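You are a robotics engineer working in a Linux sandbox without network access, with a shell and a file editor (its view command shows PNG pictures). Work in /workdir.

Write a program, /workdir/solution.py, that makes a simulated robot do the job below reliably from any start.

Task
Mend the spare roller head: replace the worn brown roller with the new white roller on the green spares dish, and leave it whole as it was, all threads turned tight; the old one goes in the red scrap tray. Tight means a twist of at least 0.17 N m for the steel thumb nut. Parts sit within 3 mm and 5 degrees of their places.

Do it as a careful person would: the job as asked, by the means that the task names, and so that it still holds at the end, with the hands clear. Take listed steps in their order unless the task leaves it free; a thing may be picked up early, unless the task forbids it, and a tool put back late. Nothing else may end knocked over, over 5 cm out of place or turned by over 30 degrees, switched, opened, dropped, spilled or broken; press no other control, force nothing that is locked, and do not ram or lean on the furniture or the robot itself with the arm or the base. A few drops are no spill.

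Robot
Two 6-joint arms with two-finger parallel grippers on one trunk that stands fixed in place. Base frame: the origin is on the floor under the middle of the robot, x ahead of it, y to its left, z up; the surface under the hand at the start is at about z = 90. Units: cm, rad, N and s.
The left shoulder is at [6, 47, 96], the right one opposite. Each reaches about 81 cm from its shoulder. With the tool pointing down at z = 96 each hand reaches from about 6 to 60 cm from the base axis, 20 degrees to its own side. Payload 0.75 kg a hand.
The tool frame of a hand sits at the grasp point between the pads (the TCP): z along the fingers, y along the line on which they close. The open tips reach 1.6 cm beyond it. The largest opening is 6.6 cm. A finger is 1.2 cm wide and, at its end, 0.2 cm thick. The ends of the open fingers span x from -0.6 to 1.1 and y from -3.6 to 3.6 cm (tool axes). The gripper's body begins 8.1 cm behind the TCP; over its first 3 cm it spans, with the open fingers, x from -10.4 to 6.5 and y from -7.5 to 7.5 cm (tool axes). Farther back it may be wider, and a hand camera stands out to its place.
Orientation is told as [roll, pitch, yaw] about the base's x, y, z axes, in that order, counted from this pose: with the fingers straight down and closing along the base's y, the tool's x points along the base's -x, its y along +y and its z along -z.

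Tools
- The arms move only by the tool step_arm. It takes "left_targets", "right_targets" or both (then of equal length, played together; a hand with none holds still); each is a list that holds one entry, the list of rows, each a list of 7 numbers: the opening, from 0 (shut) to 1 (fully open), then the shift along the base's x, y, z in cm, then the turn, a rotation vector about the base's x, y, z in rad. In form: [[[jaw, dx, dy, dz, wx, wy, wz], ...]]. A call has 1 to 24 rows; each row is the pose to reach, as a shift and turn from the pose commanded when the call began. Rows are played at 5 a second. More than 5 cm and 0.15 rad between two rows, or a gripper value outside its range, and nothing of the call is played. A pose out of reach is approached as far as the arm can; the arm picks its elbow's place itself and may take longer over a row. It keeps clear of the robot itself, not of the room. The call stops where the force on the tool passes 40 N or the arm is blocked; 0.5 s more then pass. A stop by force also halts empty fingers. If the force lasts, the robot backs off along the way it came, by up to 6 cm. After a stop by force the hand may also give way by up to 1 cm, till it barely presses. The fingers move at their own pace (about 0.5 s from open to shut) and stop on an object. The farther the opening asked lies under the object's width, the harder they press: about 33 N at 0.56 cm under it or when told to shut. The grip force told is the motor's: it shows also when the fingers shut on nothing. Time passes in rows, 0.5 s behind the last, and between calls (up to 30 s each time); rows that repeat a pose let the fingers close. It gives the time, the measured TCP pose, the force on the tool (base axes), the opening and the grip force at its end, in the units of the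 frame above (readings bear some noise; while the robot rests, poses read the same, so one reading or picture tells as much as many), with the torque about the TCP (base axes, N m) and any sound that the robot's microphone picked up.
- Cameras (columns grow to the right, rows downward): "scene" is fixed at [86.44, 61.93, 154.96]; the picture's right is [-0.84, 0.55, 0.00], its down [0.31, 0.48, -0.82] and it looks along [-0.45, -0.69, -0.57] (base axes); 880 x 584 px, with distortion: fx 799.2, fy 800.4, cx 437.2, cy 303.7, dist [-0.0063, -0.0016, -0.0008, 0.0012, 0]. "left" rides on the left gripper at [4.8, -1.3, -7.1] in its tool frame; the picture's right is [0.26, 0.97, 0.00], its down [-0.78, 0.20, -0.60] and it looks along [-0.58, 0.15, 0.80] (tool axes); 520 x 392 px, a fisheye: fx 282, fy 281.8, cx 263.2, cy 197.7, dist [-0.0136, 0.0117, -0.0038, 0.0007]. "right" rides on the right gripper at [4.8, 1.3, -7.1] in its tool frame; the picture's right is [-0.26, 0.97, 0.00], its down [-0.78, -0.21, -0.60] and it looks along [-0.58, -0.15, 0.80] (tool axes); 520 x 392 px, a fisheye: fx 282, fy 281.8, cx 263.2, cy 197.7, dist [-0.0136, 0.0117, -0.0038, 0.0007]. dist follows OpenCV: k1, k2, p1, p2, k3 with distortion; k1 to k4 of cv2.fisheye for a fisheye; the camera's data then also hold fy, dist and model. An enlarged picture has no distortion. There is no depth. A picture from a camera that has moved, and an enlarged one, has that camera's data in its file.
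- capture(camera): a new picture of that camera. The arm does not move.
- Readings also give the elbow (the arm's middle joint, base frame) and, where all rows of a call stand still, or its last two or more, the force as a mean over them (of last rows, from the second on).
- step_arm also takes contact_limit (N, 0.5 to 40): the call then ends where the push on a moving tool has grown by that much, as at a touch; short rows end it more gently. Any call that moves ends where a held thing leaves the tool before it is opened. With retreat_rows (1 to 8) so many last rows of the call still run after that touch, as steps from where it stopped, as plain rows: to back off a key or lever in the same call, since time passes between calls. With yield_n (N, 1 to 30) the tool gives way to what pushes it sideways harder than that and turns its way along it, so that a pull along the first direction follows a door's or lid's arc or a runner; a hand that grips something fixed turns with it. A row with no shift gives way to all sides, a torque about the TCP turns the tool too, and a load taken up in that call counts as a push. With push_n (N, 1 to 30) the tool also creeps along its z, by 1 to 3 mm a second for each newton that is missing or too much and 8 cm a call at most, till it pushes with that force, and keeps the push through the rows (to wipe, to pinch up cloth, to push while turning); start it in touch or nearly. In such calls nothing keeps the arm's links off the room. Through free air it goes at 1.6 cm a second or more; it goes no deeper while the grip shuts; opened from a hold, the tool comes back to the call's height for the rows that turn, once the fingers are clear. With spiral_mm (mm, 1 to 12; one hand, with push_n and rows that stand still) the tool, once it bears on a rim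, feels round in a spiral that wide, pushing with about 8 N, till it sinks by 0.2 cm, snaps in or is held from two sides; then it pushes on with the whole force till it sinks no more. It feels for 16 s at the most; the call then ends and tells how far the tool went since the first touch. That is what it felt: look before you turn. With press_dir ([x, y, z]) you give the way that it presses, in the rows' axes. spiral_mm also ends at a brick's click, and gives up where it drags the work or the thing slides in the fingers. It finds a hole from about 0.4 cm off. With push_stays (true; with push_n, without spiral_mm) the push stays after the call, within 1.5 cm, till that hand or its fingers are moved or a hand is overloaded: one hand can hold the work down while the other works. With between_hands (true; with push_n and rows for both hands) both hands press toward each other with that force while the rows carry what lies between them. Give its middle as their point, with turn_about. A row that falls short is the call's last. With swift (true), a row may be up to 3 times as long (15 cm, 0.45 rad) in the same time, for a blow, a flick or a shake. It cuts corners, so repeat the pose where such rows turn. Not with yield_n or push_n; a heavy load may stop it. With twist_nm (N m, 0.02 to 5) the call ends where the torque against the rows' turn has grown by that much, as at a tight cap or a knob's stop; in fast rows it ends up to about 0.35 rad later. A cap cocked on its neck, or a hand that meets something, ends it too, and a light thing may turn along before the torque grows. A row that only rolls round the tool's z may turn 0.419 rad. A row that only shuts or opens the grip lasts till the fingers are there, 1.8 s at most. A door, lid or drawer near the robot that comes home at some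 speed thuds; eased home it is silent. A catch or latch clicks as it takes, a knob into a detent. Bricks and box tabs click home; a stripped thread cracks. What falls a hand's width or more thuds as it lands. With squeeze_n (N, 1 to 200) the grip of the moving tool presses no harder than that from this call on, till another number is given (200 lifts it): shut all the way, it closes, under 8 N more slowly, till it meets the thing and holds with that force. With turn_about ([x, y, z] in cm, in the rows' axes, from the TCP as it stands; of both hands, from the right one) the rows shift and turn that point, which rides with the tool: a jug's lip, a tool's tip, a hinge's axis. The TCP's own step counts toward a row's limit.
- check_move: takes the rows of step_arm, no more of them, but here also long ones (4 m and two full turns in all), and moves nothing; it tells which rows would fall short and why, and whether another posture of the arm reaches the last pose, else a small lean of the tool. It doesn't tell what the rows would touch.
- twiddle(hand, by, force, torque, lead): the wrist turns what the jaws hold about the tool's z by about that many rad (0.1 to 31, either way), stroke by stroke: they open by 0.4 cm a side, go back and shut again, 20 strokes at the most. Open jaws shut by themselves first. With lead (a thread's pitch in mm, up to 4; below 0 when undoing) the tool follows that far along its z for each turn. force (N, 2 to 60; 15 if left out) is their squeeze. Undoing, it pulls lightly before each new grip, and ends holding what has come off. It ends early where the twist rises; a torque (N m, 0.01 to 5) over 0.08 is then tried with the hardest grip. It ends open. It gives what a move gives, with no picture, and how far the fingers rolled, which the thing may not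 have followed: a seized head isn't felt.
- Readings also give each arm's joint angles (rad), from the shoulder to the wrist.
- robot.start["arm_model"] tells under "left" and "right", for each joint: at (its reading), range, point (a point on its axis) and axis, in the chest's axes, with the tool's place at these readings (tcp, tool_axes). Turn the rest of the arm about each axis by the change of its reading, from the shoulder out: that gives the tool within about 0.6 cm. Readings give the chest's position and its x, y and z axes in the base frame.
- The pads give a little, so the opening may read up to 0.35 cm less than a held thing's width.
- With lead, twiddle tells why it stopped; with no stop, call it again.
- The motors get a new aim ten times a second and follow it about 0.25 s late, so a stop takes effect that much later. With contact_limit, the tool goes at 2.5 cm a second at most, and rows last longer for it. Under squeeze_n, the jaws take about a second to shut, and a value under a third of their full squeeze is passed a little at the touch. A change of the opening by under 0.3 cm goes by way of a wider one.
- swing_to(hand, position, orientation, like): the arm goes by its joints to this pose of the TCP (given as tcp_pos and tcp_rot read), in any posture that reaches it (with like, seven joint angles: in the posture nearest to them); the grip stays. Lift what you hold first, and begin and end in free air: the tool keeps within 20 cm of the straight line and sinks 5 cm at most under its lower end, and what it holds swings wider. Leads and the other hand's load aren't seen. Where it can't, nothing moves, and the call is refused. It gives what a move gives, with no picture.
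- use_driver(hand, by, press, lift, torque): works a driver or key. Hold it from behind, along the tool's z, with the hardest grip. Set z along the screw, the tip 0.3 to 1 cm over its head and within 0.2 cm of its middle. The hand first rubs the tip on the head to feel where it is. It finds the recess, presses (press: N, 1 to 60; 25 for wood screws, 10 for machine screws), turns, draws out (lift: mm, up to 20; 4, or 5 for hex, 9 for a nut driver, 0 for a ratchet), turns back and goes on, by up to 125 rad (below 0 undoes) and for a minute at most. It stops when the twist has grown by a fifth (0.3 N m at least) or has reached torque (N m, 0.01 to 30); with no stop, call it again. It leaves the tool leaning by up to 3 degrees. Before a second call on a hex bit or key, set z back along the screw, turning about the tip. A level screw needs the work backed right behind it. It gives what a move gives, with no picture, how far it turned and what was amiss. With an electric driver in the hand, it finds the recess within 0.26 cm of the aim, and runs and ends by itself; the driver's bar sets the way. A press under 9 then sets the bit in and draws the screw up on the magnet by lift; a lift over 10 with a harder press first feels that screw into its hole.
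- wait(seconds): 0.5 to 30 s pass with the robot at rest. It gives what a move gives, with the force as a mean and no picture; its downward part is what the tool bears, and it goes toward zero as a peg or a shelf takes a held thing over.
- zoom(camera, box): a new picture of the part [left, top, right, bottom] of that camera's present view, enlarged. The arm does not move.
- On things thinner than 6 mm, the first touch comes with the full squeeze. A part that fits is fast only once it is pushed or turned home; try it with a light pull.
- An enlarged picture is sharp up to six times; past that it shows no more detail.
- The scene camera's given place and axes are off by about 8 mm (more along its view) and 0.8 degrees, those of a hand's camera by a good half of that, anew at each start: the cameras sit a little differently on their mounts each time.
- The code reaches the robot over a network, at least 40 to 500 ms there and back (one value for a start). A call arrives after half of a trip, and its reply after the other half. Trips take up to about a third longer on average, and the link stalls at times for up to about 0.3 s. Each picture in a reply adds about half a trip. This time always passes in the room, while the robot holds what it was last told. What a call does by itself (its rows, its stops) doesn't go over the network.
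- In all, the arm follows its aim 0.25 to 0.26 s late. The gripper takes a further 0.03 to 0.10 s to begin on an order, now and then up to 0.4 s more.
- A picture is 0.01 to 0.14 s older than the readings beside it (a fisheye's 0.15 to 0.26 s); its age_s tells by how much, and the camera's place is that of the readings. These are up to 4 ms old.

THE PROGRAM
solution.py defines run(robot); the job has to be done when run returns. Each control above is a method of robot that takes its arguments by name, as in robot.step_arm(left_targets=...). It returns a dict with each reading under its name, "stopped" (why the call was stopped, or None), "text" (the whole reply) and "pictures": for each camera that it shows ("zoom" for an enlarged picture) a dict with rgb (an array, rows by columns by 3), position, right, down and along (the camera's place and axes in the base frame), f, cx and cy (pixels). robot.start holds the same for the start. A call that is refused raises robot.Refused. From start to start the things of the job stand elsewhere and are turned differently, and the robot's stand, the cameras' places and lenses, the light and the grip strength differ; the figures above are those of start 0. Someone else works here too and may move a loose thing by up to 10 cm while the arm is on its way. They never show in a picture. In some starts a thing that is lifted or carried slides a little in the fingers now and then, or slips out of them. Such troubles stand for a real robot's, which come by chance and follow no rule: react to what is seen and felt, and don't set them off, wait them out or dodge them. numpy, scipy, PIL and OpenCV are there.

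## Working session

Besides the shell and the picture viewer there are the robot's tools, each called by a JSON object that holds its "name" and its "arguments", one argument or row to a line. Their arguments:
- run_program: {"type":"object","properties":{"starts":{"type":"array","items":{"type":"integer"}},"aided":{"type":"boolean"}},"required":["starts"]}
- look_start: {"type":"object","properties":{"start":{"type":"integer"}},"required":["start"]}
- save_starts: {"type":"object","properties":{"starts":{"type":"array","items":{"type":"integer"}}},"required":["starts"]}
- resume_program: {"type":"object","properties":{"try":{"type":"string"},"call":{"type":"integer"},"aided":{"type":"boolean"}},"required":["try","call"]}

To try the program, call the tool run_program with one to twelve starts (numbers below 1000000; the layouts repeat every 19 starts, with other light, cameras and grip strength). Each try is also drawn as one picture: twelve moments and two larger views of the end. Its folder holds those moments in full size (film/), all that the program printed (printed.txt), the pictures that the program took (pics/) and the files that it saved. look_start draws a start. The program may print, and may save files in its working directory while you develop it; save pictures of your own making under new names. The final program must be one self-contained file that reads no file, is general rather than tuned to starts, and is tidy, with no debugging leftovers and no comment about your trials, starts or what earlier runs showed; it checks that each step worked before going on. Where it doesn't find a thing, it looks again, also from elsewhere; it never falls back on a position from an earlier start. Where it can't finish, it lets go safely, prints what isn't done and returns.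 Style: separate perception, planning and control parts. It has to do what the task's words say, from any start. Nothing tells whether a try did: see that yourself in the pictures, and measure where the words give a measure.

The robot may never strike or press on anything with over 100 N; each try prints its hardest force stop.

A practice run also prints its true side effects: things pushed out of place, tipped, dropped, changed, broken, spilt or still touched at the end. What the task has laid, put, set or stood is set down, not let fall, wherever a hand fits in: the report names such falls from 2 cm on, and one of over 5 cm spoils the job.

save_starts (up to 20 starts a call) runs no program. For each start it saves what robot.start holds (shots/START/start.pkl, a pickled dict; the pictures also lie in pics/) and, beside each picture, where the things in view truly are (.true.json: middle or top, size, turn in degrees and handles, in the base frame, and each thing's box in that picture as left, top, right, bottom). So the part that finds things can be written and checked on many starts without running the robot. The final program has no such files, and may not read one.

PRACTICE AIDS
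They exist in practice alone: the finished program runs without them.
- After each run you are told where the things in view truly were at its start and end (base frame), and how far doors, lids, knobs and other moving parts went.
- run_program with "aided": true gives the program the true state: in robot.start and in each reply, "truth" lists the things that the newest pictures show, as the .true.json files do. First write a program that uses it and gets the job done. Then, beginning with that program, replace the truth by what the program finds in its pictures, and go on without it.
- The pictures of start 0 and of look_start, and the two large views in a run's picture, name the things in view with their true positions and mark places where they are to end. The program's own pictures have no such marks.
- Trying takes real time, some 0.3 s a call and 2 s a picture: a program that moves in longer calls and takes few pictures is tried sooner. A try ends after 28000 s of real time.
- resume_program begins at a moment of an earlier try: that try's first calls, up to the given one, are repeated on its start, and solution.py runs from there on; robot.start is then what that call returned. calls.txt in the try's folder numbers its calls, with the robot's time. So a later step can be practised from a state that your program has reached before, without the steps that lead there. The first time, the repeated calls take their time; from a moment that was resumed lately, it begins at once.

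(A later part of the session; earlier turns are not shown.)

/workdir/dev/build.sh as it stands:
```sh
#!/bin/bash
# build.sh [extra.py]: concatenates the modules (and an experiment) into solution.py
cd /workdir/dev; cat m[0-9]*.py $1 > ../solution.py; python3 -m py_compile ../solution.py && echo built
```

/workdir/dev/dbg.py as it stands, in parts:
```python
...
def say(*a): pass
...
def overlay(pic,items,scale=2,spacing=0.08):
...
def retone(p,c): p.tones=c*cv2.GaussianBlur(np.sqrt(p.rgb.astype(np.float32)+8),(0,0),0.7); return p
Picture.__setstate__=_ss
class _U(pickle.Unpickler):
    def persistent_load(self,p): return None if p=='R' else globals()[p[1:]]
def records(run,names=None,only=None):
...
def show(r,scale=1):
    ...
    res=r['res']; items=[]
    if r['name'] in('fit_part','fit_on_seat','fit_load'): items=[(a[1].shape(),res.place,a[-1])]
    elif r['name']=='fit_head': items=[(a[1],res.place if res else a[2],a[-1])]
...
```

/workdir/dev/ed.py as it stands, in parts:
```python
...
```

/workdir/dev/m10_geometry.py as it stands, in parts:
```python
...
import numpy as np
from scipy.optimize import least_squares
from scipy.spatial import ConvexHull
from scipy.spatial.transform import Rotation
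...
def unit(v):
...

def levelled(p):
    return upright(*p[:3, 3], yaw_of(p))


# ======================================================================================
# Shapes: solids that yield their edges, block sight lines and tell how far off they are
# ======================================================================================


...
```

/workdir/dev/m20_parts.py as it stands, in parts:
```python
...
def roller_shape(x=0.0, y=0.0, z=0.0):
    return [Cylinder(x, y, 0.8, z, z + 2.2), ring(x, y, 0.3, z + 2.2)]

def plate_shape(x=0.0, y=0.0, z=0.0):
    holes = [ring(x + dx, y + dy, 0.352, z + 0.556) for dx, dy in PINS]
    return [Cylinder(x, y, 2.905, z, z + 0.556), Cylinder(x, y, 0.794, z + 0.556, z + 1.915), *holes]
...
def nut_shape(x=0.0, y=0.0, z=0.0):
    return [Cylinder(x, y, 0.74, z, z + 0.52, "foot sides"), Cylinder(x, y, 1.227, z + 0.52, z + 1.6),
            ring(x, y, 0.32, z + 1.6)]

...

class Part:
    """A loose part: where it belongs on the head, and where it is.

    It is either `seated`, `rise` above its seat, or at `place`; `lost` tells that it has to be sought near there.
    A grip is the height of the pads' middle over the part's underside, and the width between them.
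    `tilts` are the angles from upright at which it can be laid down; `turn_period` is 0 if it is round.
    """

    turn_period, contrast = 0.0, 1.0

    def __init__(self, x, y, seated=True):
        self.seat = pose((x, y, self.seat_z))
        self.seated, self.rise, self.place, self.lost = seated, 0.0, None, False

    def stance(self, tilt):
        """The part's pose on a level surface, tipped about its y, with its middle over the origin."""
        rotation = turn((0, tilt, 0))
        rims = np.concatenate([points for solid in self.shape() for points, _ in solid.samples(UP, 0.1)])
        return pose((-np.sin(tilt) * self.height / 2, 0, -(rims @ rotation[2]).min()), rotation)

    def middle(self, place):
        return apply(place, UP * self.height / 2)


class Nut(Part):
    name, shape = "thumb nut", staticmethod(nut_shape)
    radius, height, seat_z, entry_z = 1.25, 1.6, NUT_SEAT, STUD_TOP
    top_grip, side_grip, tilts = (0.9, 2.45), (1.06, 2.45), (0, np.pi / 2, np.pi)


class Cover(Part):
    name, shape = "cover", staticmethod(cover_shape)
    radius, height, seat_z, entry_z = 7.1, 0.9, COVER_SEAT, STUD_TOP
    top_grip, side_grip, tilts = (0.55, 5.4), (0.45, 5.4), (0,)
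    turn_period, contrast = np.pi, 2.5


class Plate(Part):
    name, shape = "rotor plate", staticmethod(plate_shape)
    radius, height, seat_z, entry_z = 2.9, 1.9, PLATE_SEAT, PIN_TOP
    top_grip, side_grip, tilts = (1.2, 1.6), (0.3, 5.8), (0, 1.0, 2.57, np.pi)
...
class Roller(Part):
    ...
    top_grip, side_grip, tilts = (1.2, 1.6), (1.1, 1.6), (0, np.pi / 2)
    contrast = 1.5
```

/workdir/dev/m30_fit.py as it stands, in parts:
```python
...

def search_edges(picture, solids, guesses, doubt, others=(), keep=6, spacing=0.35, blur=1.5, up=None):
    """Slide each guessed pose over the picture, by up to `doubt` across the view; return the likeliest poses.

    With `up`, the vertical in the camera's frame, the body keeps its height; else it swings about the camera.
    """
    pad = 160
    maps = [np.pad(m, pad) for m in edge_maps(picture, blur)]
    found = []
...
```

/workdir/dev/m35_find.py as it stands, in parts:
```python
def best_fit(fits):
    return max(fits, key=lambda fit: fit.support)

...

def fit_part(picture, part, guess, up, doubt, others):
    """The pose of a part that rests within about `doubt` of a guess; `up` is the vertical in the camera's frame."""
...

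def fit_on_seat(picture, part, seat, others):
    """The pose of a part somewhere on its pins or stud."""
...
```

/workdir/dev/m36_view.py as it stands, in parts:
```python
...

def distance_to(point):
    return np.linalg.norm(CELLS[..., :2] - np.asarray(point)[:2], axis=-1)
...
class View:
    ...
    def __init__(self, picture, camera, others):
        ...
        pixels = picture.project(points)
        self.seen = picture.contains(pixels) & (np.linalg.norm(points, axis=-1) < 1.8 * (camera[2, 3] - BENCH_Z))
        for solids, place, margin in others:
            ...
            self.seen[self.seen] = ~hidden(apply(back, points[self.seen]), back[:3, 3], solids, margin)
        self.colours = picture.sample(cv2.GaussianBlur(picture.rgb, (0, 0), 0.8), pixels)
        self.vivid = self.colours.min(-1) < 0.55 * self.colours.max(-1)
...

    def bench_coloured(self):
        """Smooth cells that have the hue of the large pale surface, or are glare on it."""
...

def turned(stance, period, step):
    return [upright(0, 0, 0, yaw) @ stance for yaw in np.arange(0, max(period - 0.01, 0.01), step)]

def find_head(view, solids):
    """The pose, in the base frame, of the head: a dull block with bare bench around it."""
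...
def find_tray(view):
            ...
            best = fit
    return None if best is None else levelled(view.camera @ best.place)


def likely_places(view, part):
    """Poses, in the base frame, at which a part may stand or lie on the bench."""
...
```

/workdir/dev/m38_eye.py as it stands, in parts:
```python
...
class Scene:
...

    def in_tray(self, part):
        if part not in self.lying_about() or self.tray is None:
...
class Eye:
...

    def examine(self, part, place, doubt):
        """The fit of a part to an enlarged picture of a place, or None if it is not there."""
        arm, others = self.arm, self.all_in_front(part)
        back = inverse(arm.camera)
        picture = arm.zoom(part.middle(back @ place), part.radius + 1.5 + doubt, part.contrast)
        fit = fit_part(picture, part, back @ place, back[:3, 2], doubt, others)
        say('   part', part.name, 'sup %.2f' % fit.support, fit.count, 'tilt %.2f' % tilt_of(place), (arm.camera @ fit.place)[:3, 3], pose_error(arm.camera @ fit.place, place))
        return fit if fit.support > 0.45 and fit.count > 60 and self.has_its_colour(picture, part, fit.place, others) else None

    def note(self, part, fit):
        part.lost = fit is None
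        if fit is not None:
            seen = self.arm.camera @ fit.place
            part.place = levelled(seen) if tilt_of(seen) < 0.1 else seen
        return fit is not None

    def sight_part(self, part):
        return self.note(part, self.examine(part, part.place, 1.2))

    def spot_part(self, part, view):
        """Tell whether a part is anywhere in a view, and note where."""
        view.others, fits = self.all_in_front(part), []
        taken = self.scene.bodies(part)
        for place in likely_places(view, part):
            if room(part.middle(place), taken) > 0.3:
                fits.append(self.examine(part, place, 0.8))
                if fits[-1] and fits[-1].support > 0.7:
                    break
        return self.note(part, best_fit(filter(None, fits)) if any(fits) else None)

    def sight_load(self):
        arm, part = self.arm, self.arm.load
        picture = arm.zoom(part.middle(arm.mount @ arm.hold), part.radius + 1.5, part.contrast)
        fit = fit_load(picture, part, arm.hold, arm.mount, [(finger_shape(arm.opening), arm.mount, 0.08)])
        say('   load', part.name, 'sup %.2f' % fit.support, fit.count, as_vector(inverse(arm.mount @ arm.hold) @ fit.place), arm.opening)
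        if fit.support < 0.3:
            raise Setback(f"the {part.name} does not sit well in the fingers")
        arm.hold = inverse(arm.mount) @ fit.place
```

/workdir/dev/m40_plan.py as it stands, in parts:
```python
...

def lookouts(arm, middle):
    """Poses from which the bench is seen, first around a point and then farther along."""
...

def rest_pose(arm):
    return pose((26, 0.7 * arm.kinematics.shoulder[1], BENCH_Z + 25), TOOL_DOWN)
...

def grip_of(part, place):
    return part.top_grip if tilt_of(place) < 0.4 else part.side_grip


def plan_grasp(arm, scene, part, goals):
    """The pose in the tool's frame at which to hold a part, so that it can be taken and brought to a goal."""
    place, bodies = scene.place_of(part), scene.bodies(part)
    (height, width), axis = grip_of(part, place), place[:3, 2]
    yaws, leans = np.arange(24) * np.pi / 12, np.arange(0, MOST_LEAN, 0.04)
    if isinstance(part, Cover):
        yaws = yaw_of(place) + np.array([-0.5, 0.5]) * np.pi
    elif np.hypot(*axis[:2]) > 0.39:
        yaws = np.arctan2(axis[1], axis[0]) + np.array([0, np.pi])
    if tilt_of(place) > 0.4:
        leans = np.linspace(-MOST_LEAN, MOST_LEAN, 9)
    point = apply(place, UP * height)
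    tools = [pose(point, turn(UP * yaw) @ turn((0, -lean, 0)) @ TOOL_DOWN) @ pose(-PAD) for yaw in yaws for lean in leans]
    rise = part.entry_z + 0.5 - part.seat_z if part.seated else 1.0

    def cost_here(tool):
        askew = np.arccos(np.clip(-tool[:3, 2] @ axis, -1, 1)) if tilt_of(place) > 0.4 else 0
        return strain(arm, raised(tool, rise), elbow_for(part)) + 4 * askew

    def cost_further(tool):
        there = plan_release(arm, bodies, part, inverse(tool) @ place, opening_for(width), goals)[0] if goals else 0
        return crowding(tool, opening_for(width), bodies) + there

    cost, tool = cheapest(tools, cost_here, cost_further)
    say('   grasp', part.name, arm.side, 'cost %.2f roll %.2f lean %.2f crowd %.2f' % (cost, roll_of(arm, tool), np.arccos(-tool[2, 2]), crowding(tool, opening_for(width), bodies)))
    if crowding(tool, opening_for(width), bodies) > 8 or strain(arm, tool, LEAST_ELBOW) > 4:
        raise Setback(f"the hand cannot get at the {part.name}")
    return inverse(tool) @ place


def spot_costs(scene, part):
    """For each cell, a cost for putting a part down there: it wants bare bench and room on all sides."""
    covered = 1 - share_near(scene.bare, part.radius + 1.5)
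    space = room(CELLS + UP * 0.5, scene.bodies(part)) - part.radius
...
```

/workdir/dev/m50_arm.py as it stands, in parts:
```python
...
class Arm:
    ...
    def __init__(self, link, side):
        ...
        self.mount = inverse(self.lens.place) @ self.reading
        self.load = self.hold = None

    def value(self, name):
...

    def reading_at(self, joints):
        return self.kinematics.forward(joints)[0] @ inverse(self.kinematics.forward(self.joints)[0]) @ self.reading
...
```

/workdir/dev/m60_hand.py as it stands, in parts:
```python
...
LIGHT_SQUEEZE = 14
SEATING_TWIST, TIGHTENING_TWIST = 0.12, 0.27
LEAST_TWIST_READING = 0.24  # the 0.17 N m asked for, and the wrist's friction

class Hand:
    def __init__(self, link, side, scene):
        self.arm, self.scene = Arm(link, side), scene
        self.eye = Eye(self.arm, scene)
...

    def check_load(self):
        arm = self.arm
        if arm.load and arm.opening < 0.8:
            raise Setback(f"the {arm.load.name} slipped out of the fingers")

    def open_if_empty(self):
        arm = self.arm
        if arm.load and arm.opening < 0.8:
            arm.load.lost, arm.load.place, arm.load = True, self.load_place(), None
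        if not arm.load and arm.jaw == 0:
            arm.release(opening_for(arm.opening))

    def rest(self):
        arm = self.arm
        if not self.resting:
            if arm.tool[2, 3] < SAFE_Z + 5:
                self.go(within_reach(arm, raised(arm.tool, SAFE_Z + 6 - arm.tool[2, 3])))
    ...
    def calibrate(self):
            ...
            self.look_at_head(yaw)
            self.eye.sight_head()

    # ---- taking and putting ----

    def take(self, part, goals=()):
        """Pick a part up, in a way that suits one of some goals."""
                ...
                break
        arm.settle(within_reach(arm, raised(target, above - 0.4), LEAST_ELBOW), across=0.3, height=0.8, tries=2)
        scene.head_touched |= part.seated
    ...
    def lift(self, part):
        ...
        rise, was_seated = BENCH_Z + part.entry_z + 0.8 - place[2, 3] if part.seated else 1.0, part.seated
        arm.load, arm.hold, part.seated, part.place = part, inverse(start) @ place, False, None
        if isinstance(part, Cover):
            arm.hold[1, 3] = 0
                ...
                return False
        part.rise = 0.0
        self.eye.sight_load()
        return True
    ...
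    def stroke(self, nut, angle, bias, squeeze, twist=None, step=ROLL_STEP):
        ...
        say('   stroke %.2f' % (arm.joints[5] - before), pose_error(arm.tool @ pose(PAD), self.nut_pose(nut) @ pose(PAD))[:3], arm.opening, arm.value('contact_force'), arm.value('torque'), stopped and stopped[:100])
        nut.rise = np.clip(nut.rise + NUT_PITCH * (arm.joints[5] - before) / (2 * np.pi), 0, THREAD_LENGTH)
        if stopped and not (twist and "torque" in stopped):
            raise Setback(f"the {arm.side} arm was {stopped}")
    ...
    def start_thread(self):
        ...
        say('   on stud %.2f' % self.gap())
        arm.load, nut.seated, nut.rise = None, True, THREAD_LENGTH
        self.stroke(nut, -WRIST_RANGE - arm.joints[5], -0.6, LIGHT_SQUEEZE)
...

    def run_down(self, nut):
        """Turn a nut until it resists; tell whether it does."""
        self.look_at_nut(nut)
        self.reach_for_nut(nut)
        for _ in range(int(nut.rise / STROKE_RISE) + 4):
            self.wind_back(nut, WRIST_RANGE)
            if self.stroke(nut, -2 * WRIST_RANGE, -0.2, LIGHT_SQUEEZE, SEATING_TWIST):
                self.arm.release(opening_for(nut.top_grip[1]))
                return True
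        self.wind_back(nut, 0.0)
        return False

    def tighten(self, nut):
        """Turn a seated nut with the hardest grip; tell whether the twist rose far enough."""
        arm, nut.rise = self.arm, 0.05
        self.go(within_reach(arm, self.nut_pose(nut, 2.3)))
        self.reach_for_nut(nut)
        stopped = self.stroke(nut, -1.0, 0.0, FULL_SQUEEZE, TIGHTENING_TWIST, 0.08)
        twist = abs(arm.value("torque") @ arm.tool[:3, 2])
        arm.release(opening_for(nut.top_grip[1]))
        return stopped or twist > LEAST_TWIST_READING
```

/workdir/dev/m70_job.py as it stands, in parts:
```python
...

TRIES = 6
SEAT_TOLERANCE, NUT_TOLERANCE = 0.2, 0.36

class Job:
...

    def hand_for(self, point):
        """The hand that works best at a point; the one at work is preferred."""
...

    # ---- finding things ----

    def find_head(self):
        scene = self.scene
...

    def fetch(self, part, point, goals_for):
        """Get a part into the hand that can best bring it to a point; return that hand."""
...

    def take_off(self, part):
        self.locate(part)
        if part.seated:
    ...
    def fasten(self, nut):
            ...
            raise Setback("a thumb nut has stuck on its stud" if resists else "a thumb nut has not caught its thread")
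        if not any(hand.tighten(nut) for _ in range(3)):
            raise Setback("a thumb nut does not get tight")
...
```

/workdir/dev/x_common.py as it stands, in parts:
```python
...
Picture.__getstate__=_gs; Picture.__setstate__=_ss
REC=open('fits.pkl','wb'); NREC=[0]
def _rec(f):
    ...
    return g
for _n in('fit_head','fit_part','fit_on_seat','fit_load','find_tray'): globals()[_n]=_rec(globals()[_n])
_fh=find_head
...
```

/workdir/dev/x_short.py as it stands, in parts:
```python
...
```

View /workdir/v/a.png

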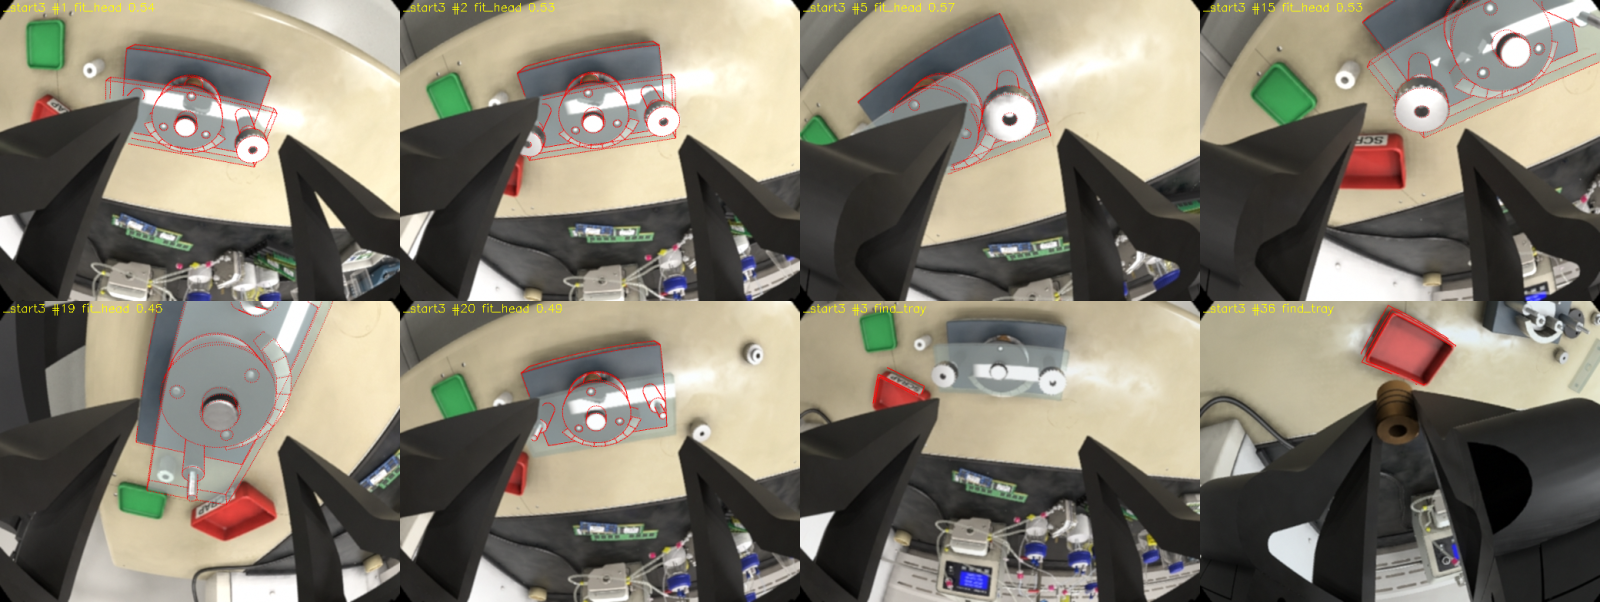

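```bash
cd /workdir/dev; mkdir -p old2; cp m*.py x_common.py old2/; cat > /tmp/e.py <<'E'
exec(open('ed.py').read())
# ---- parts
f='m20_parts.py'
sub(f,'''    return [Cylinder(x, y, 0.8, z, z + 2.2), ring(x, y, 0.3, z + 2.2)]''',
'''    return [Cylinder(x, y, 0.79, z, z + 2.2), ring(x, y, 0.33, z + 2.2), ring(x, y, 0.33, z)]''')
sub(f,'''    holes = [ring(x + dx, y + dy, 0.352, z + 0.556) for dx, dy in PINS]''',
'''    holes = [ring(x + dx, y + dy, 0.352, z + dz) for dx, dy in PINS for dz in (0, 0.556)]''')
sub(f,'''            ring(x, y, 0.32, z + 1.6)]''','''            ring(x, y, 0.32, z + 1.6), ring(x, y, 0.32, z)]''')
between(f,'class Part:','class Nut(Part)','''class Part:
    """A loose part: where it belongs on the head, and where it is.

    It is either `seated`, `rise` above its seat, or at `place`; `lost` tells that it has to be sought near there,
    and `misses` lists where it was sought in vain.
    A grip is the height of the pads' middle over the part's underside, and the width between them.
    `tilts` are the angles from upright at which it can be laid down; `turn_period` is 0 if it is round.
    """

    turn_period, contrast, most_tilt = 0.0, 1.0, np.pi

    def __init__(self, x, y, seated=True):
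        self.seat = pose((x, y, self.seat_z))
        self.seated, self.rise, self.place, self.lost, self.misses = seated, 0.0, None, False, []

    def middle(self, place):
        return apply(place, UP * self.height / 2)

    def lowest(self, place):
        rims = np.concatenate([points for solid in self.shape() for points, _ in solid.samples(UP, 0.1)])
        return apply(place, rims)[:, 2].min()

    def stance(self, tilt):
        """The part's pose on a level surface, tipped about its y, with its middle over the origin."""
        tipped = pose(rotation=turn((0, tilt, 0))) @ pose(-UP * self.height / 2)
        return raised(tipped, -self.lowest(tipped))

    def stances(self, tilt):
        """That pose, turned about the vertical in all ways that look different."""
        period = 2 * np.pi if np.sin(tilt) > 0.1 else self.turn_period
        return turned(self.stance(tilt), period, min(np.pi / 8, 1.0 / self.radius))

    def attitudes(self):
        """The part's poses with its middle at the origin, leaning in all ways."""
        step, centred = min(0.35, 0.42 / np.sqrt(self.radius) + 0.1), pose(-UP * self.height / 2)
        leans = [tilt * turn(UP * azimuth)[0] for tilt in np.arange(0, self.most_tilt + 0.1, step)
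                 for azimuth in np.linspace(0, 2 * np.pi, int(2 * np.pi * abs(np.sin(tilt)) / step) + 1, False)]
        yaws = turned(centred, self.turn_period, 1.0 / self.radius) if self.most_tilt < 1 else [centred]
        return [pose(rotation=turn(lean)) @ yawed for lean in leans for yawed in yaws]

    def aligned(self, place, other):
        """A pose of the part that looks the same as `place` and is as near to `other` as can be."""
        if self.most_tilt < np.pi and place[:3, 2] @ other[:3, 2] < 0:
            place = place @ pose(UP * self.height, TOOL_DOWN)
        angle = yaw_of(inverse(place) @ other)
        return place @ upright(0, 0, 0, angle - (wrap(angle, self.turn_period) if self.turn_period else 0))


''')
sub(f,'''    top_grip, side_grip, tilts = (0.9, 2.45), (1.06, 2.45), (0, np.pi / 2, np.pi)
''','''    top_grip, side_grip, tilts = (0.9, 2.45), (1.06, 2.45), (0, np.pi / 2, np.pi)
    undone = 0.0  # how far it has been screwed up its stud, by the count of the wrist's turns
''')
sub(f,"turn_period, contrast = np.pi, 2.5","turn_period, contrast, most_tilt = np.pi, 2.5, 0.7")
sub(f,"    contrast = 1.5","    contrast, most_tilt = 1.5, np.pi / 2")
sub('m10_geometry.py','''def levelled(p):
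    return upright(*p[:3, 3], yaw_of(p))
''','''def levelled(p):
    return upright(*p[:3, 3], yaw_of(p))


def turned(p, period, step):
    """A pose turned about the vertical, step by step through a period."""
    return [upright(0, 0, 0, yaw) @ p for yaw in np.arange(0, max(period - 0.01, 0.01), step)]
''')
# ---- fit
f='m30_fit.py'
sub(f,'keep=6, spacing=0.35, blur=1.5, up=None):','keep=6, spacing=0.35, blur=1.5, up=None, mask=1.0):')
sub(f,'maps = [np.pad(m, pad) for m in edge_maps(picture, blur)]','maps = [np.pad(m * mask, pad) for m in edge_maps(picture, blur)]')
sub(f,'''    With `up`, the vertical in the camera's frame, the body keeps its height; else it swings about the camera.
''','''    With `up`, the vertical in the camera's frame, the body keeps its height; else it swings about the camera.
    Edges count only where `mask` is 1.
''')
sub(f,'''    return max(fits, key=lambda fit: fit.support)''','''    return max(fits, key=lambda fit: fit.support, default=Fit(np.eye(4), 0.0, 0, np.eye(6)))''')
f='m35_find.py'
between(f,'def fit_part(','def fit_on_seat','''def fit_resting(picture, shape, guess, up, others):
    """The pose of a body that rests on a level surface; `up` is the vertical in the camera's frame."""
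    axis = guess[:3, :3].T @ up
    vertical, level = np.outer(axis, axis), np.eye(3) - np.outer(axis, axis)
    spread = block_diag(level + 0.25 ** 2 * vertical, 0.01 ** 2 * level + 0.25 ** 2 * vertical)
    return fit_edges([picture], shape, guess, guess, spread, others, spacing=0.08)


def fit_leaning(picture, shape, guess, others):
    """The pose of a body that may lean in any way, at any height."""
    return fit_edges([picture], shape, guess, guess, (1, 1, 1, 0.15, 0.15, 0.15), others, spacing=0.08)


''')
sub('m10_geometry.py','from scipy.optimize import least_squares\n','from scipy.linalg import block_diag\n')
# ---- view
f='m36_view.py'
between(f,'        self.seen = picture.contains','        self.colours','''        near = picture.contains(pixels) & (np.linalg.norm(points, axis=-1) < 1.8 * (camera[2, 3] - BENCH_Z))
        self.seen = near.copy()
        self.seen[near] = self.in_sight(points[near])
''')
sub(f,'''    def bench_coloured(self):''','''    def in_sight(self, points):
        """Which of some points in the camera's frame nothing known hides."""
        free = np.ones(len(points), bool)
        for solids, place, margin in self.others:
            back = inverse(place)
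            free &= ~hidden(apply(back, points), back[:3, 3], solids, margin)
        return free

    def unexplained(self, level):
        """A mask of the pixels that show neither a known body's edge nor what of it stands above a level."""
        picture, size = self.picture, (self.picture.width, self.picture.height)
        rays = picture.rays(np.stack(np.meshgrid(*(np.arange(1.5, side, 4) for side in size)), -1))
        points = rays * (self.camera[2, 3] - level) / np.maximum(-rays @ self.camera[2, :3], 0.2)[..., None]
        free = self.in_sight(points.reshape(-1, 3)).reshape(rays.shape[:2])
        mask = cv2.erode(cv2.resize(free.astype(np.float32), size), np.ones((5, 5)))
        for solids, place, _ in self.others:
            pixels = picture.project(apply(place, visible_edges(solids, place, (), 0.1)[0]))
            for column, row in pixels[picture.contains(pixels)].round():
                cv2.circle(mask, (int(column), int(row)), 2, 0, -1)
        return mask

    def bench_coloured(self):''')
between(f,'def turned(','def find_head','')
sub(f,'''    return None if best is None else levelled(view.camera @ best.place)
''','''    if best is None:
        return None
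    eye, seen = view.camera[:3, 3], view.camera @ best.place
    return upright(*(eye + (seen[:3, 3] - eye) * (eye[2] - BENCH_Z) / (eye[2] - seen[2, 3])), yaw_of(seen))
''')
between(f,'def likely_places',None,'''def spread_out(view, part, places, most):
    """The first few of some poses of a part that lie on different lines of sight."""
    eye, kept = view.camera[:3, 3], []
    for place in places:
        ray = unit(part.middle(place) - eye)
        if all(np.linalg.norm(np.cross(part.middle(other) - eye, ray)) > 1.2 for other in kept):
            kept.append(place)
    return kept[:most]


def likely_places(view, part, bare):
    """Poses, in the base frame, at which a part may rest on the bench, or on the floor next to it."""
    stances = [stance for tilt in part.tilts for stance in part.stances(tilt)]
    mask, bench = view.unexplained(BENCH_Z + part.height), share_near(bare, 5) > 0.3
    places = view.scan(part.shape(), stances, share_near(bare, 10) > 0.02, 5.0, 200, spacing=0.15, blur=0.9, mask=mask)
    on_bench = [bench[cell_of(part.middle(place))] for place in places]
    return [place for wanted, most in ((True, 3), (False, 1))
            for place in spread_out(view, part, [p for p, on in zip(places, on_bench) if on == wanted], most)]


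def likely_perches(view, part, head):
    """Poses, in the base frame, at which a part may lie on the head or lean on it."""
    back = inverse(view.camera)
    guesses = [back @ pose(apply(head, UP * height)) @ attitude
               for height in np.arange(1.8, 9.5, 1.8) for attitude in part.attitudes()]
    places = search_edges(view.picture, part.shape(), guesses, 9.0, keep=200, spacing=0.2, blur=1.2,
                          mask=view.unexplained(BENCH_Z + 10))
    return spread_out(view, part, [view.camera @ place for place in places], 4)


def fit_part(view, part, place, doubt):
    """The fit of a part within about `doubt` of a place in the base frame: posed as there, or else in any way."""
    picture, shape, others, back = view.picture, part.shape(), view.others, inverse(view.camera)
    middle, up, level = part.middle(place), back[:3, 2], part.lowest(place)
    level = BENCH_Z if level < BENCH_Z + 0.7 else level

    def found(guesses, keep, **options):
        return search_edges(picture, shape, [back @ guess for guess in guesses], doubt, others, keep, 0.1, **options)

    def better(fit, other, lead):
        return other if other.support > fit.support + lead and other.count > 0.5 * fit.count else fit

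    fit = best_fit(fit_resting(picture, shape, guess, up, others) for guess in [back @ place, *found([place], 2, up=up)])
    say('      fit same %.2f %d' % (fit.support, fit.count))
    if fit.support < 0.7:
        spot = pose((*middle[:2], level))
        guesses = [guess for tilt in part.tilts for guess in found([spot @ s for s in part.stances(tilt)], 3, up=up)]
        other = best_fit(fit_resting(picture, shape, guess, up, others) for guess in guesses)
        say('      fit resting %.2f %d tilt %.2f' % (other.support, other.count, tilt_of(view.camera @ other.place)))
        fit = better(fit, other, 0.03)
    if fit.support < 0.62:
        guesses = [fit.place, *found([pose(middle) @ attitude for attitude in part.attitudes()], 5)]
        other = best_fit(fit_leaning(picture, shape, guess, others) for guess in guesses)
        say('      fit leaning %.2f %d tilt %.2f z %.2f' % (other.support, other.count, tilt_of(view.camera @ other.place), part.lowest(view.camera @ other.place)))
        if part.lowest(view.camera @ other.place) > BENCH_Z - 0.8:
            fit = better(fit, other, 0.08)
    return fit
''')
sub(f,'''def distance_to(point):''','''def cell_of(point):
    return tuple(((point - CELLS[0, 0])[:2] / CELL).round().astype(int).clip(0, np.array(CELLS.shape[:2]) - 1))


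def distance_to(point):''')
# ---- eye
f='m38_eye.py'
between(f,'    def examine(','    def sight_load','''    def examine(self, part, place, doubt):
        """How well a part matches an enlarged picture of a place, from 0 to 1, and its pose there."""
        arm, others = self.arm, self.all_in_front(part)
        picture = arm.zoom(part.middle(inverse(arm.camera) @ place), part.radius + 1.5 + doubt, part.contrast)
        fit = fit_part(View(picture, arm.camera, others), part, place, doubt)
        seen = part.aligned(arm.camera @ fit.place, pose(rotation=turn((0, -1, 0))))
        seen = part.aligned(seen, place) if seen[:3, 2] @ place[:3, 2] > 0 else seen
        say('   part', part.name, 'sup %.2f' % fit.support, fit.count, 'tilt %.2f' % tilt_of(seen), part.middle(seen), pose_error(seen, place))
        possible = (fit.count > 60 and room(part.middle(seen), self.scene.bodies(part)) > 0.2
                    and self.has_its_colour(picture, part, fit.place, others))
        return fit.support * possible, levelled(seen) if tilt_of(seen) < 0.08 else seen

    def sight_part(self, part, least=0.45):
        """Tell whether a part is about where it is thought to be, and note exactly where."""
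        support, seen = self.examine(part, part.place, 1.2)
        part.lost = support < least
        if part.lost:
            part.misses.append(part.middle(part.place))
        else:
            part.place = seen
        return not part.lost

    def spot_part(self, part, view, on_head=False):
        """What looks like a part in a view, as (score, pose); bare bench around it speaks for it."""
        scene, finds = self.scene, []
        view.others = self.all_in_front(part)
        places = likely_places(view, part, scene.bare) + (likely_perches(view, part, scene.head) if on_head else [])
        around = share_near(scene.bare, part.radius + 4)
        for place in places:
            if room(part.middle(place), scene.bodies(part)) > 0:
                support, seen = self.examine(part, place, 0.8)
                if support > 0.45:
                    finds.append((support + 0.2 * min(around[cell_of(part.middle(seen))], 0.5), seen))
                if support > 0.7:
                    break
        return finds

''')
sub(f,'''        if fit.support < 0.3:
            raise Setback(f"the {part.name} does not sit well in the fingers")
        arm.hold = inverse(arm.mount) @ fit.place''','''        if fit.support > 0.3:
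            arm.hold = inverse(arm.mount) @ fit.place
        return fit.support > 0.3''')
sub(f,'''    def sight_load(self):
''','''    def sight_load(self):
        """Tell whether the load is seen in the fingers, and note how it sits there."""
''')
sub(f,'''    def in_tray(self, part):''','''    def stands(self, part):
        """Tell whether a part is seated or upright on the bench."""
        return part.seated or (tilt_of(part.place) < 0.08 and part.place[2, 3] < BENCH_Z + 1.2)

    def in_tray(self, part):''')
# ---- plan
f='m40_plan.py'
between(f,'def lookouts(','def rest_pose','''def lookout_points(head, middle):
    """Points of the bench to look at: first one, then a grid along the head's line, the nearest first."""
    grid = [np.array([head[0] + (6 if k % 2 else -5), head[1] + 11 * k, BENCH_Z]) for k in range(-6, 6)]
    grid = sorted((point for point in grid if -46 < point[1] < 58), key=lambda point: np.linalg.norm(point - middle))
    return [np.array([*middle[:2], BENCH_Z])] + grid


def can_look_at(arm, point):
    return lean_for(arm, point, beyond=22) < MOST_LEAN and np.linalg.norm((point - arm.shoulder)[:2]) > 24


def lookout(arm, point):
    return viewpoint(arm, point, 22, yaw=0.3 * bearing(arm, point))


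''')
between(f,'def grip_of(','    rise = part.entry_z','''def grip_of(part, place):
    return part.top_grip if tilt_of(place) < 0.7 else part.side_grip


def grasp_poses(part, place):
    """Poses of the tool, the fingers more or less down, that close across a part's axis."""
    axis, tilt = place[:3, 2], tilt_of(place)
    frame, yaws = turn(UP * np.arctan2(axis[1], axis[0])) @ turn((0, tilt, 0)), np.arange(24) * np.pi / 12
    if isinstance(part, Cover):
        frame, yaws = place[:3, :3], (-np.pi / 2, np.pi / 2)
    leans = np.arange(0, MOST_LEAN, 0.04) if tilt < 0.05 else np.arange(-np.pi, np.pi, np.pi / 32)
    rotations = [frame @ turn(UP * yaw) @ turn((0, -lean, 0)) @ TOOL_DOWN for yaw in yaws for lean in leans]
    point = apply(place, UP * grip_of(part, place)[0])
    return [pose(point, rotation) @ pose(-PAD) for rotation in rotations if -rotation[2, 2] > np.cos(MOST_LEAN)]


def plan_grasp(arm, scene, part, goals):
    """The pose in the tool's frame at which to hold a part, so that it can be taken and brought to a goal."""
    place, bodies = scene.place_of(part), scene.bodies(part)
    opening = opening_for(grip_of(part, place)[1])
''')
between(f,'    def cost_here(tool):','def spot_costs','''    def cost_here(tool):
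        askew = np.arccos(np.clip(-tool[:3, 2] @ place[:3, 2], -1, 1)) if tilt_of(place) > 0.05 else 0
        return strain(arm, raised(tool, rise), elbow_for(part)) + 4 * askew + 3 * abs(tool[2, 1])

    def cost_further(tool):
        there = plan_release(arm, bodies, part, inverse(tool) @ place, opening, goals)[0] if goals else 0
        return crowding(tool, opening, bodies) + there

    cost, tool = cheapest(grasp_poses(part, place), cost_here, cost_further)
    say('   grasp', part.name, arm.side, tool is not None and 'cost %.2f roll %.2f lean %.2f crowd %.2f strain %.2f' % (cost, roll_of(arm, tool), np.arccos(-tool[2, 2].clip(-1, 1)), crowding(tool, opening, bodies), strain(arm, tool, LEAST_ELBOW)))
    if tool is None or crowding(tool, opening, bodies) > 8 or strain(arm, tool, LEAST_ELBOW) > 4:
        part.lost = True
        part.misses.append(part.middle(place))
        raise Setback(f"the hand cannot get at the {part.name}")
    return inverse(tool) @ place


''')
# ---- hand
f='m60_hand.py'
between(f,'SEATING_TWIST, TIGHTENING_TWIST','\n\nclass Hand','''SEATING_TWIST = 0.12
TIGHT_READING = 0.25  # the 0.17 N m asked for, and the wrist's friction
''')
between(f,'    def check_load(self):','    def rest(self):','''    def check_load(self):
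        if self.arm.has_lost_load():
            raise Setback(f"the {self.arm.load.name} slipped out of the fingers")

    def check_hold(self):
        if not self.eye.sight_load():
            raise Setback(f"the {self.arm.load.name} does not sit well in the fingers")

    def open_if_empty(self):
        arm = self.arm
        if arm.has_lost_load():
            arm.load.lost, arm.load.place, arm.load = True, self.load_place(), None
        if not arm.load and arm.jaw == 0:
            arm.release(opening_for(arm.opening))

''')
between(f,'    def take(self','        arm.settle(within_reach(arm, raised(target, above - 0.4)','''    def hover_over(self, part, goals, above):
        """Go above a part and take a close look at it; return the tool's pose to grip it in."""
        arm, scene = self.arm, self.scene
        for _ in range(4):
            expected, hold = scene.place_of(part), plan_grasp(arm, scene, part, goals)
            arm.jaw = opening_for(grip_of(part, expected)[1])
            self.go(within_reach(arm, raised(expected @ inverse(hold), above)))
            if part.seated:
                self.eye.sight_head()
            elif not self.eye.sight_part(part):
                raise Setback(f"the {part.name} is not where it was")
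            change = pose_error(scene.place_of(part), expected)
            if goals and abs(tilt_of(scene.place_of(part)) - tilt_of(expected)) > 0.4:
                raise Setback(f"the {part.name} has toppled")
            if np.linalg.norm(change[:3]) < 0.7 and np.linalg.norm(change[3:]) < 0.2:
                return scene.place_of(part) @ inverse(hold)
        raise Setback(f"the {part.name} does not lie still")

    def take(self, part, goals=()):
        """Pick a part up, in a way that suits one of some goals."""
        arm, scene, above = self.arm, self.scene, part.height + 0.8
        target = self.hover_over(part, goals, above)
        width = grip_of(part, scene.place_of(part))[1]
''')
sub(f,'''        arm.load, arm.hold, part.seated, part.place = part, inverse(start) @ place, False, None
''','''        arm.load, arm.hold, arm.held_width = part, inverse(start) @ place, arm.opening
        part.seated, part.place, part.misses = False, None, []
''')
sub(f,'''        part.rise = 0.0
        self.eye.sight_load()''','''        part.rise = 0.0
        self.check_hold()''')
sub(f,'''                self.eye.sight_head()
                self.eye.sight_load()''','''                self.eye.sight_head()
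                self.check_hold()''')
sub(f,'''        nut.rise = np.clip(nut.rise + NUT_PITCH * (arm.joints[5] - before) / (2 * np.pi), 0, THREAD_LENGTH)
''','''        travel = NUT_PITCH * (arm.joints[5] - before) / (2 * np.pi)
        nut.rise, nut.undone = np.clip(np.array([nut.rise, nut.undone]) + travel, 0, THREAD_LENGTH)
''')
sub(f,"arm.load, nut.seated, nut.rise = None, True, THREAD_LENGTH","arm.load, nut.seated, nut.rise, nut.undone = None, True, THREAD_LENGTH, THREAD_LENGTH")
between(f,'    def run_down(self',None,'''    def run_down(self, nut):
        """Turn a nut until it resists, at first fast and lightly, then slowly and firmly; tell whether it does."""
        self.look_at_nut(nut)
        self.reach_for_nut(nut)
        while min(nut.undone, nut.rise + 0.15) > 2 * STROKE_RISE:
            self.wind_back(nut, WRIST_RANGE)
            if self.stroke(nut, -2 * WRIST_RANGE, -0.2, LIGHT_SQUEEZE, SEATING_TWIST):
                break
        for _ in range(6):
            self.wind_back(nut, 1.75)
            resists = self.stroke(nut, -3.5, -0.1, FULL_SQUEEZE, SEATING_TWIST, 0.148)
            if resists:
                break
        self.wind_back(nut, 0.0)
        return resists

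    def tighten(self, nut):
        """Give a seated nut short turns with the hardest grip; tell whether the twist rose far enough."""
        arm, nut.rise = self.arm, 0.0
        self.reach_for_nut(nut)
        for _ in range(4):
            self.stroke(nut, -0.39, 0.0, FULL_SQUEEZE, step=0.1)
            twist = -arm.value("torque") @ arm.tool[:3, 2]
            say('   twist %.3f' % twist)
            self.wind_back(nut, 0.0)
            if twist > TIGHT_READING:
                return True
        return False
''')
f='m50_arm.py'
sub(f,"        self.load = self.hold = None\n","        self.load = self.hold = self.held_width = None\n")
sub(f,'''    def reading_at(self, joints):''','''    def has_lost_load(self):
        return self.load is not None and self.opening < self.held_width - 0.7

    def reading_at(self, joints):''')
# ---- job
f='m70_job.py'
sub(f,"TRIES = 6\n","TRIES = 8\nLIKELY = 0.66\n")
between(f,'    def find_head(self):','    def fetch(self','''    def sweep(self, middle, arms, calibrated=True):
        """Bring the hands to look at the bench, first around a point and then all along; yield each when it is there."""
        head = BENCH_MIDDLE if self.scene.head is None else self.scene.head[:3, 3]
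        points = lookout_points(head, middle)
        for arm in arms:
            for point in [point for point in points if can_look_at(arm, point)]:
                hand = self.hand_of(arm) if calibrated else self.clear_way_for(arm)
                hand.look_from(lookout(arm, point))
                yield hand
            points = [point for point in points if not can_look_at(arm, point)]

    def arms_for(self, point):
        return sorted(self.arms, key=lambda arm: arm is not self.best_hand(point).arm)

    def find_head(self):
        scene = self.scene
        arms = [hand.arm for hand in sorted(self.hands, key=lambda hand: hand.resting)]
        for hand in self.sweep(BENCH_MIDDLE if scene.head is None else scene.head[:3, 3], arms, calibrated=False):
            if hand.eye.spot_head():
                scene.head_lost = False
                if hand.arm.calibration.lessons and not hand.arm.load:
                    hand.look_at_head()
                    hand.eye.sight_head()
                return
        raise Setback("the roller head is nowhere to be seen")

    def survey(self):
        scene, finds = self.scene, []
        if scene.head is None:
            self.find_head()
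        for count, hand in enumerate(self.sweep(scene.head[:3, 3], self.arms_for(scene.head[:3, 3]))):
            view = hand.eye.view(scene.new.contrast)
            if scene.tray is None:
                scene.tray = find_tray(view)
            if scene.new.lost and not any(score > LIKELY for score, _ in finds):
                finds += hand.eye.spot_part(scene.new, view)
            if count >= 5 and scene.tray is not None and self.confirm(scene.new, finds, LIKELY):
                return
        if scene.tray is None or not self.confirm(scene.new, finds, 0.4):
            raise Setback("the new roller or the scrap tray is nowhere to be seen")

    def find_tray(self, hand):
        scene = self.scene
        for _ in self.sweep(scene.tray[:3, 3], [hand.arm]):
            tray = find_tray(hand.eye.view())
            if tray is not None:
                scene.tray = tray
                return
        raise Setback("the scrap tray is nowhere to be seen")

    def confirm(self, part, finds, least):
        """Take a closer look at the best of some finds, while they score enough; tell whether the part is found."""
        def worth(find):
            return find[0] - 0.15 * sum(np.linalg.norm(part.middle(find[1]) - miss) < 1.5 for miss in part.misses)

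        while part.lost:
            finds.sort(key=worth)
            if not finds or worth(finds[-1]) < least:
                return False
            part.place = finds.pop()[1]
            hand = self.hand_for(part.place[:3, 3])
            hand.look_from(viewpoint(hand.arm, part.middle(part.place), 7, 2.0))
            hand.eye.sight_part(part, 0.5)
        return True

    def locate(self, part):
        """Look for a part that has been moved or has fallen: on the head, then on the bench around."""
        scene, finds = self.scene, []
        if not part.lost:
            return
        last, part.seated = scene.place_of(part)[:3, 3], False
        part.place = pose(last)
        if np.linalg.norm((last - scene.head[:3, 3])[:2]) < 10:
            for yaw in (0.0, 1.0):
                hand = self.hand_for(scene.head[:3, 3])
                hand.look_at_head(yaw)
                if hand.eye.sight_seat(part):
                    return
                finds += hand.eye.spot_part(part, hand.eye.view(part.contrast), on_head=True)
                if self.confirm(part, finds, LIKELY):
                    return
        for hand in self.sweep(last, self.arms_for(last)):
            finds += hand.eye.spot_part(part, hand.eye.view(part.contrast))
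            if self.confirm(part, finds, LIKELY):
                return
        if not self.confirm(part, finds, 0.4):
            part.place = pose(last)
            raise Setback(f"the {part.name} is nowhere to be seen")

    # ---- moving parts ----

    def stand_up(self, part):
        """Make sure that a part is seated or stands on the bench; if it has toppled, turn it up bit by bit."""
        for _ in range(6):
            self.locate(part)
            if self.scene.stands(part):
                return
            hand = self.hand_for(part.place[:3, 3])
            hand.take(part)
            hand.set_down(parking_spot(hand.arm, self.scene, part, hand.arm.tool[:3, 3]))
            hand.eye.sight_part(part)
        raise Setback(f"the {part.name} does not stand up")

''')
between(f,'    def hand_for(self','    # ---- finding things','''    def best_hand(self, point):
        """The hand that works best at a point; the one at work is preferred."""
        return min(self.hands, key=lambda hand: effort(hand.arm, point) + 0.15 * hand.resting)

    def hand_for(self, point):
        return self.hand_of(self.best_hand(point).arm)

''')
sub(f,'''    def take_off(self, part):
        self.locate(part)''','''    def take_off(self, part):
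        self.stand_up(part)''')
sub(f,"        if not any(hand.tighten(nut) for _ in range(3)):","        if not hand.tighten(nut):")
f='x_common.py'
sub(f,"for _n in('fit_head','fit_part','fit_on_seat','fit_load','find_tray')","for _n in('fit_head','fit_part','fit_on_seat','fit_load','find_tray','likely_places','likely_perches')")
sub(f,"REC=open(","""def _vgs(self): return (self.picture,self.camera,self.others)
def _vss(self,s): self.__init__(*s)
View.__getstate__=_vgs; View.__setstate__=_vss
REC=open(""")
f='dbg.py'
sub(f,"class _U(","def _vss(self,s):\n    if isinstance(s,dict): self.__dict__.update(s)\n    else: self.__init__(*s)\nView.__setstate__=_vss\nclass _U(")
sub(f,"    if r['name'] in('fit_part','fit_on_seat','fit_load')","""    if r['name'].startswith('likely'): items=[(a[1].shape(),inverse(a[0].camera)@p,[]) for p in res]
    elif r['name']=='fit_part' and not isinstance(a[0],Picture): items=[(a[1].shape(),res.place,a[0].others)]
    elif r['name'] in('fit_part','fit_on_seat','fit_load')""")
E
python3 /tmp/e.py; grep -n least_squares m*.py; ./build.sh "x_common.py x_short.py"; python3 -m pyflakes ../solution.py 2>&1 | head
```

```text
m10_geometry.py:5:from scipy.optimize import least_squares
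built
python3.13: No module named pyflakesTraceback (most recent call last):
  File "/tmp/e.py", line 82, in <module>
    sub(f,'''    return max(fits, key=lambda fit: fit.support)''','''    return max(fits, key=lambda fit: fit.support, default=Fit(np.eye(4), 0.0, 0, np.eye(6)))''')
    ~~~^^^^^^^^^^^^^^^^^^^^^^^^^^^^^^^^^^^^^^^^^^^^^^^^^^^^^^^^^^^^^^^^^^^^^^^^^^^^^^^^^^^^^^^^^^^^^^^^^^^^^^^^^^^^^^^^^^^^^^^^^^^^^^^^^^^^^^^^^^^^^^^^^^^^^^^^^^^^^^
  File "<string>", line 3, in sub
AssertionError: ('m30_fit.py', '    return max(fits, key=lambda fit: fit.support)')
```

```bash
cd /workdir/dev; cp old2/m*.py old2/x_common.py .; python3 - <<'E'
s=open('/tmp/e.py').read()
s=s.replace("""sub(f,'''    return max(fits, key=lambda fit: fit.support)''',""","""sub('m35_find.py','''    return max(fits, key=lambda fit: fit.support)''',""")
open('/tmp/e.py','w').write(s)
E
python3 /tmp/e.py; grep -n least_squares m*.py; ./build.sh "x_common.py x_short.py"; grep -n "best_fit" m*.py | cut -c1-150
```

```text
built
m35_find.py:3:def best_fit(fits):
m35_find.py:12:    return best_fit(fit_edges([picture], shape, place, guess, spread, reach=0.03, spacing=0.08)
m35_find.py:23:        fit = best_fit([fit] + [fit_edges([picture], solids, place, guess, spread, others, reach=0.04)
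m35_find.py:45:    return best_fit(fit_edges([picture], part.shape(), guess, guess, spread, others, reach=0.012, spacing=0.08)
m35_find.py:57:        other = best_fit(fit_edges([picture], shape, place, place, spread, others, spacing=0.08)
m36_view.py:178:    fit = best_fit(fit_resting(picture, shape, guess, up, others) for guess in [back @ place, *found([place], 2, up=up)])
m36_view.py:183:        other = best_fit(fit_resting(picture, shape, guess, up, others) for guess in guesses)
m36_view.py:188:        other = best_fit(fit_leaning(picture, shape, guess, others) for guess in guesses)
m60_hand.py:85:        if not fits or best_fit(fits).support < 0.75:
m60_hand.py:87:        arm.mount = best_fit(fits).place
```

```bash
cd /workdir/dev; cat > /tmp/e.py <<'E'
exec(open('ed.py').read())
between('m38_eye.py','        seen = part.aligned(arm.camera',"        say('   part'",'''        seen = part.aligned(arm.camera @ fit.place, pose(rotation=turn((0, -0.3, 0))) if part.lost else place)
''')
sub('m20_parts.py',"place[:3, 2] @ other[:3, 2] < 0","place[:3, 2] @ (other[:3, 2] + 0.3 * UP) < 0")
E
python3 /tmp/e.py
cat > x_drop.py <<'E'
# ---- dev only: let the load fall at random rows ----
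DROP_P=0.42; DROP_MAX=5; DROP=dict(load=None,at=None,n=0,rng=None)
_send=Arm.send
def _dropping(self,aims,jaws=None,**o):
    d=DROP
    if d['rng'] is None: d['rng']=np.random.default_rng(int(abs(self.link.robot.start['left_tcp_pos'][0]*1e4+self.link.robot.start['right_tcp_pos'][1]*1e6))+SEED)
    if self.load is None and all(a.load is None for a in ARMS): d['load']=None
    if self not in ARMS: ARMS.append(self)
    if self.load is not None and jaws is None and self.jaw==0:
        if d['load'] is not self.load:
            d['load']=self.load; d['at']=int(d['rng'].uniform(3,26)) if d['rng'].random()<DROP_P and d['n']<DROP_MAX else None
        if d['at'] is not None:
            if d['at']<len(aims):
                k=d['at']; d['at']=None; d['n']+=1; wide=min(self.opening+0.5,FULL_OPENING)
                aims=list(aims[:k+1])+[aims[min(k+1,len(aims)-1)]]*4
                aims=aims[:24]; jaws=([0.0]*k+[wide,wide,wide,0.0,0.0])[:24]
                _send(self,aims,jaws,**o); _send(self,[self.aim],[0.0])
                say('   DROPPED',self.load.name,(self.tool@self.hold)[:3,3],self.opening)
                return 'dropped by harness' if self.has_lost_load() else None
            d['at']-=len(aims)
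    return _send(self,aims,jaws,**o)
Arm.send=_dropping; ARMS=[]; SEED=0
TRIES=5; DEADLINE=1900
E
cat > /tmp/a.py <<'E'
exec(open('dbg.py').read())
import time
ims=[]
for run in ['026_start3','026_start18','026_start10','026_start7']:
    job=ck(run,1); sc=job.scene
    for r in list(records(run,['find_tray']))[:2]:
        v=r['args'][0]; part=Roller(0,0); back=inverse(v.camera)
        retone(v.picture,1.5)
        v.others=v.others+[(sc.head_solids(),back@sc.head,0.1)]
        t=time.time(); pl=likely_places(v,part,sc.bare); t1=time.time()
        pp=likely_perches(v,part,sc.head); t2=time.time()
        f=fit_part(v,part,pl[0],0.8); t3=time.time()
        print(run,'%.1f %.1f %.1f'%(t1-t,t2-t1,t3-t2),[p[:2,3] for p in pl],f.support,[t['centre'] for t in r['truth'][1] if 'roller' in t['name'] and t['centre'][2]<92])
        im=overlay(v.picture,[(part.shape(),back@p,[]) for p in pl+pp]); m=cv2.resize(v.unexplained(92.2),None,fx=2,fy=2)
        im[m<0.5]=im[m<0.5]*0.5+(100,0,0); ims.append(im)
cv2.imwrite('/workdir/v/a.png',grid(ims,4,480))
for P in (Nut,Plate,Cover,Roller): print(P.name,len(P(0,0).attitudes()),[len(P(0,0).stances(t)) for t in P.tilts])
E
python3 /tmp/a.py
```

```text
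026_start3 5.4 1.0 0.2 [array([41.526, -0.735]), array([42.177, -7.221]), array([ 48.772, -11.173]), array([36.231, -9.505])] 0.850664609627124 [[41.4, -0.9, 91.1]]
026_start3 2.5 0.8 0.1 [array([49.888, -1.873]), array([47.342,  2.042]), array([50.8  , -4.453]), array([ 49.845, -37.372])] 0.7613210729801165 [[41.4, -0.9, 91.1]]
026_start18 5.3 1.0 0.9 [array([32.299, 43.424]), array([42.257, -1.741]), array([33.766, 35.453]), array([67.907,  8.105])] 0.7062595815361848 [[35.5, 20.4, 91.1]]
026_start18 3.5 0.9 1.0 [array([43.934, -1.501]), array([40.274, 10.117]), array([45.315, 12.061]), array([38.076,  0.015])] 0.4971476170017405 [[35.5, 20.4, 91.1]]
026_start10 6.2 1.1 0.4 [array([24.11 , 30.063]), array([21.76 , 26.851]), array([47.581,  1.306]), array([ 17.908, -25.903])] 0.0 [[48.5, 3.3, 91.1]]
026_start10 4.8 0.8 0.8 [array([24.335, 41.078]), array([24.086,  7.069]), array([24.302, 42.815]), array([24.051, 41.092])] 0.5218685308752089 [[48.5, 3.3, 91.1]]
026_start7 4.0 0.8 0.2 [array([ 31.794, -13.692]), array([ 35.875, -11.942]), array([28.752, 28.948]), array([29.833, -9.226])] 0.7270179287417448 [[33.4, -13.2, 91.1]]
026_start7 5.4 0.9 1.0 [array([41.961, 13.232]), array([39.91 , 11.434]), array([31.538, 41.563]), array([69.149, 16.403])] 0.43504624514630225 [[33.4, -13.2, 91.1]]
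thumb nut 108 [1, 16, 1]
rotor plate 108 [7, 19, 19, 7]
cover 897 [23]
roller 54 [1, 16]
```

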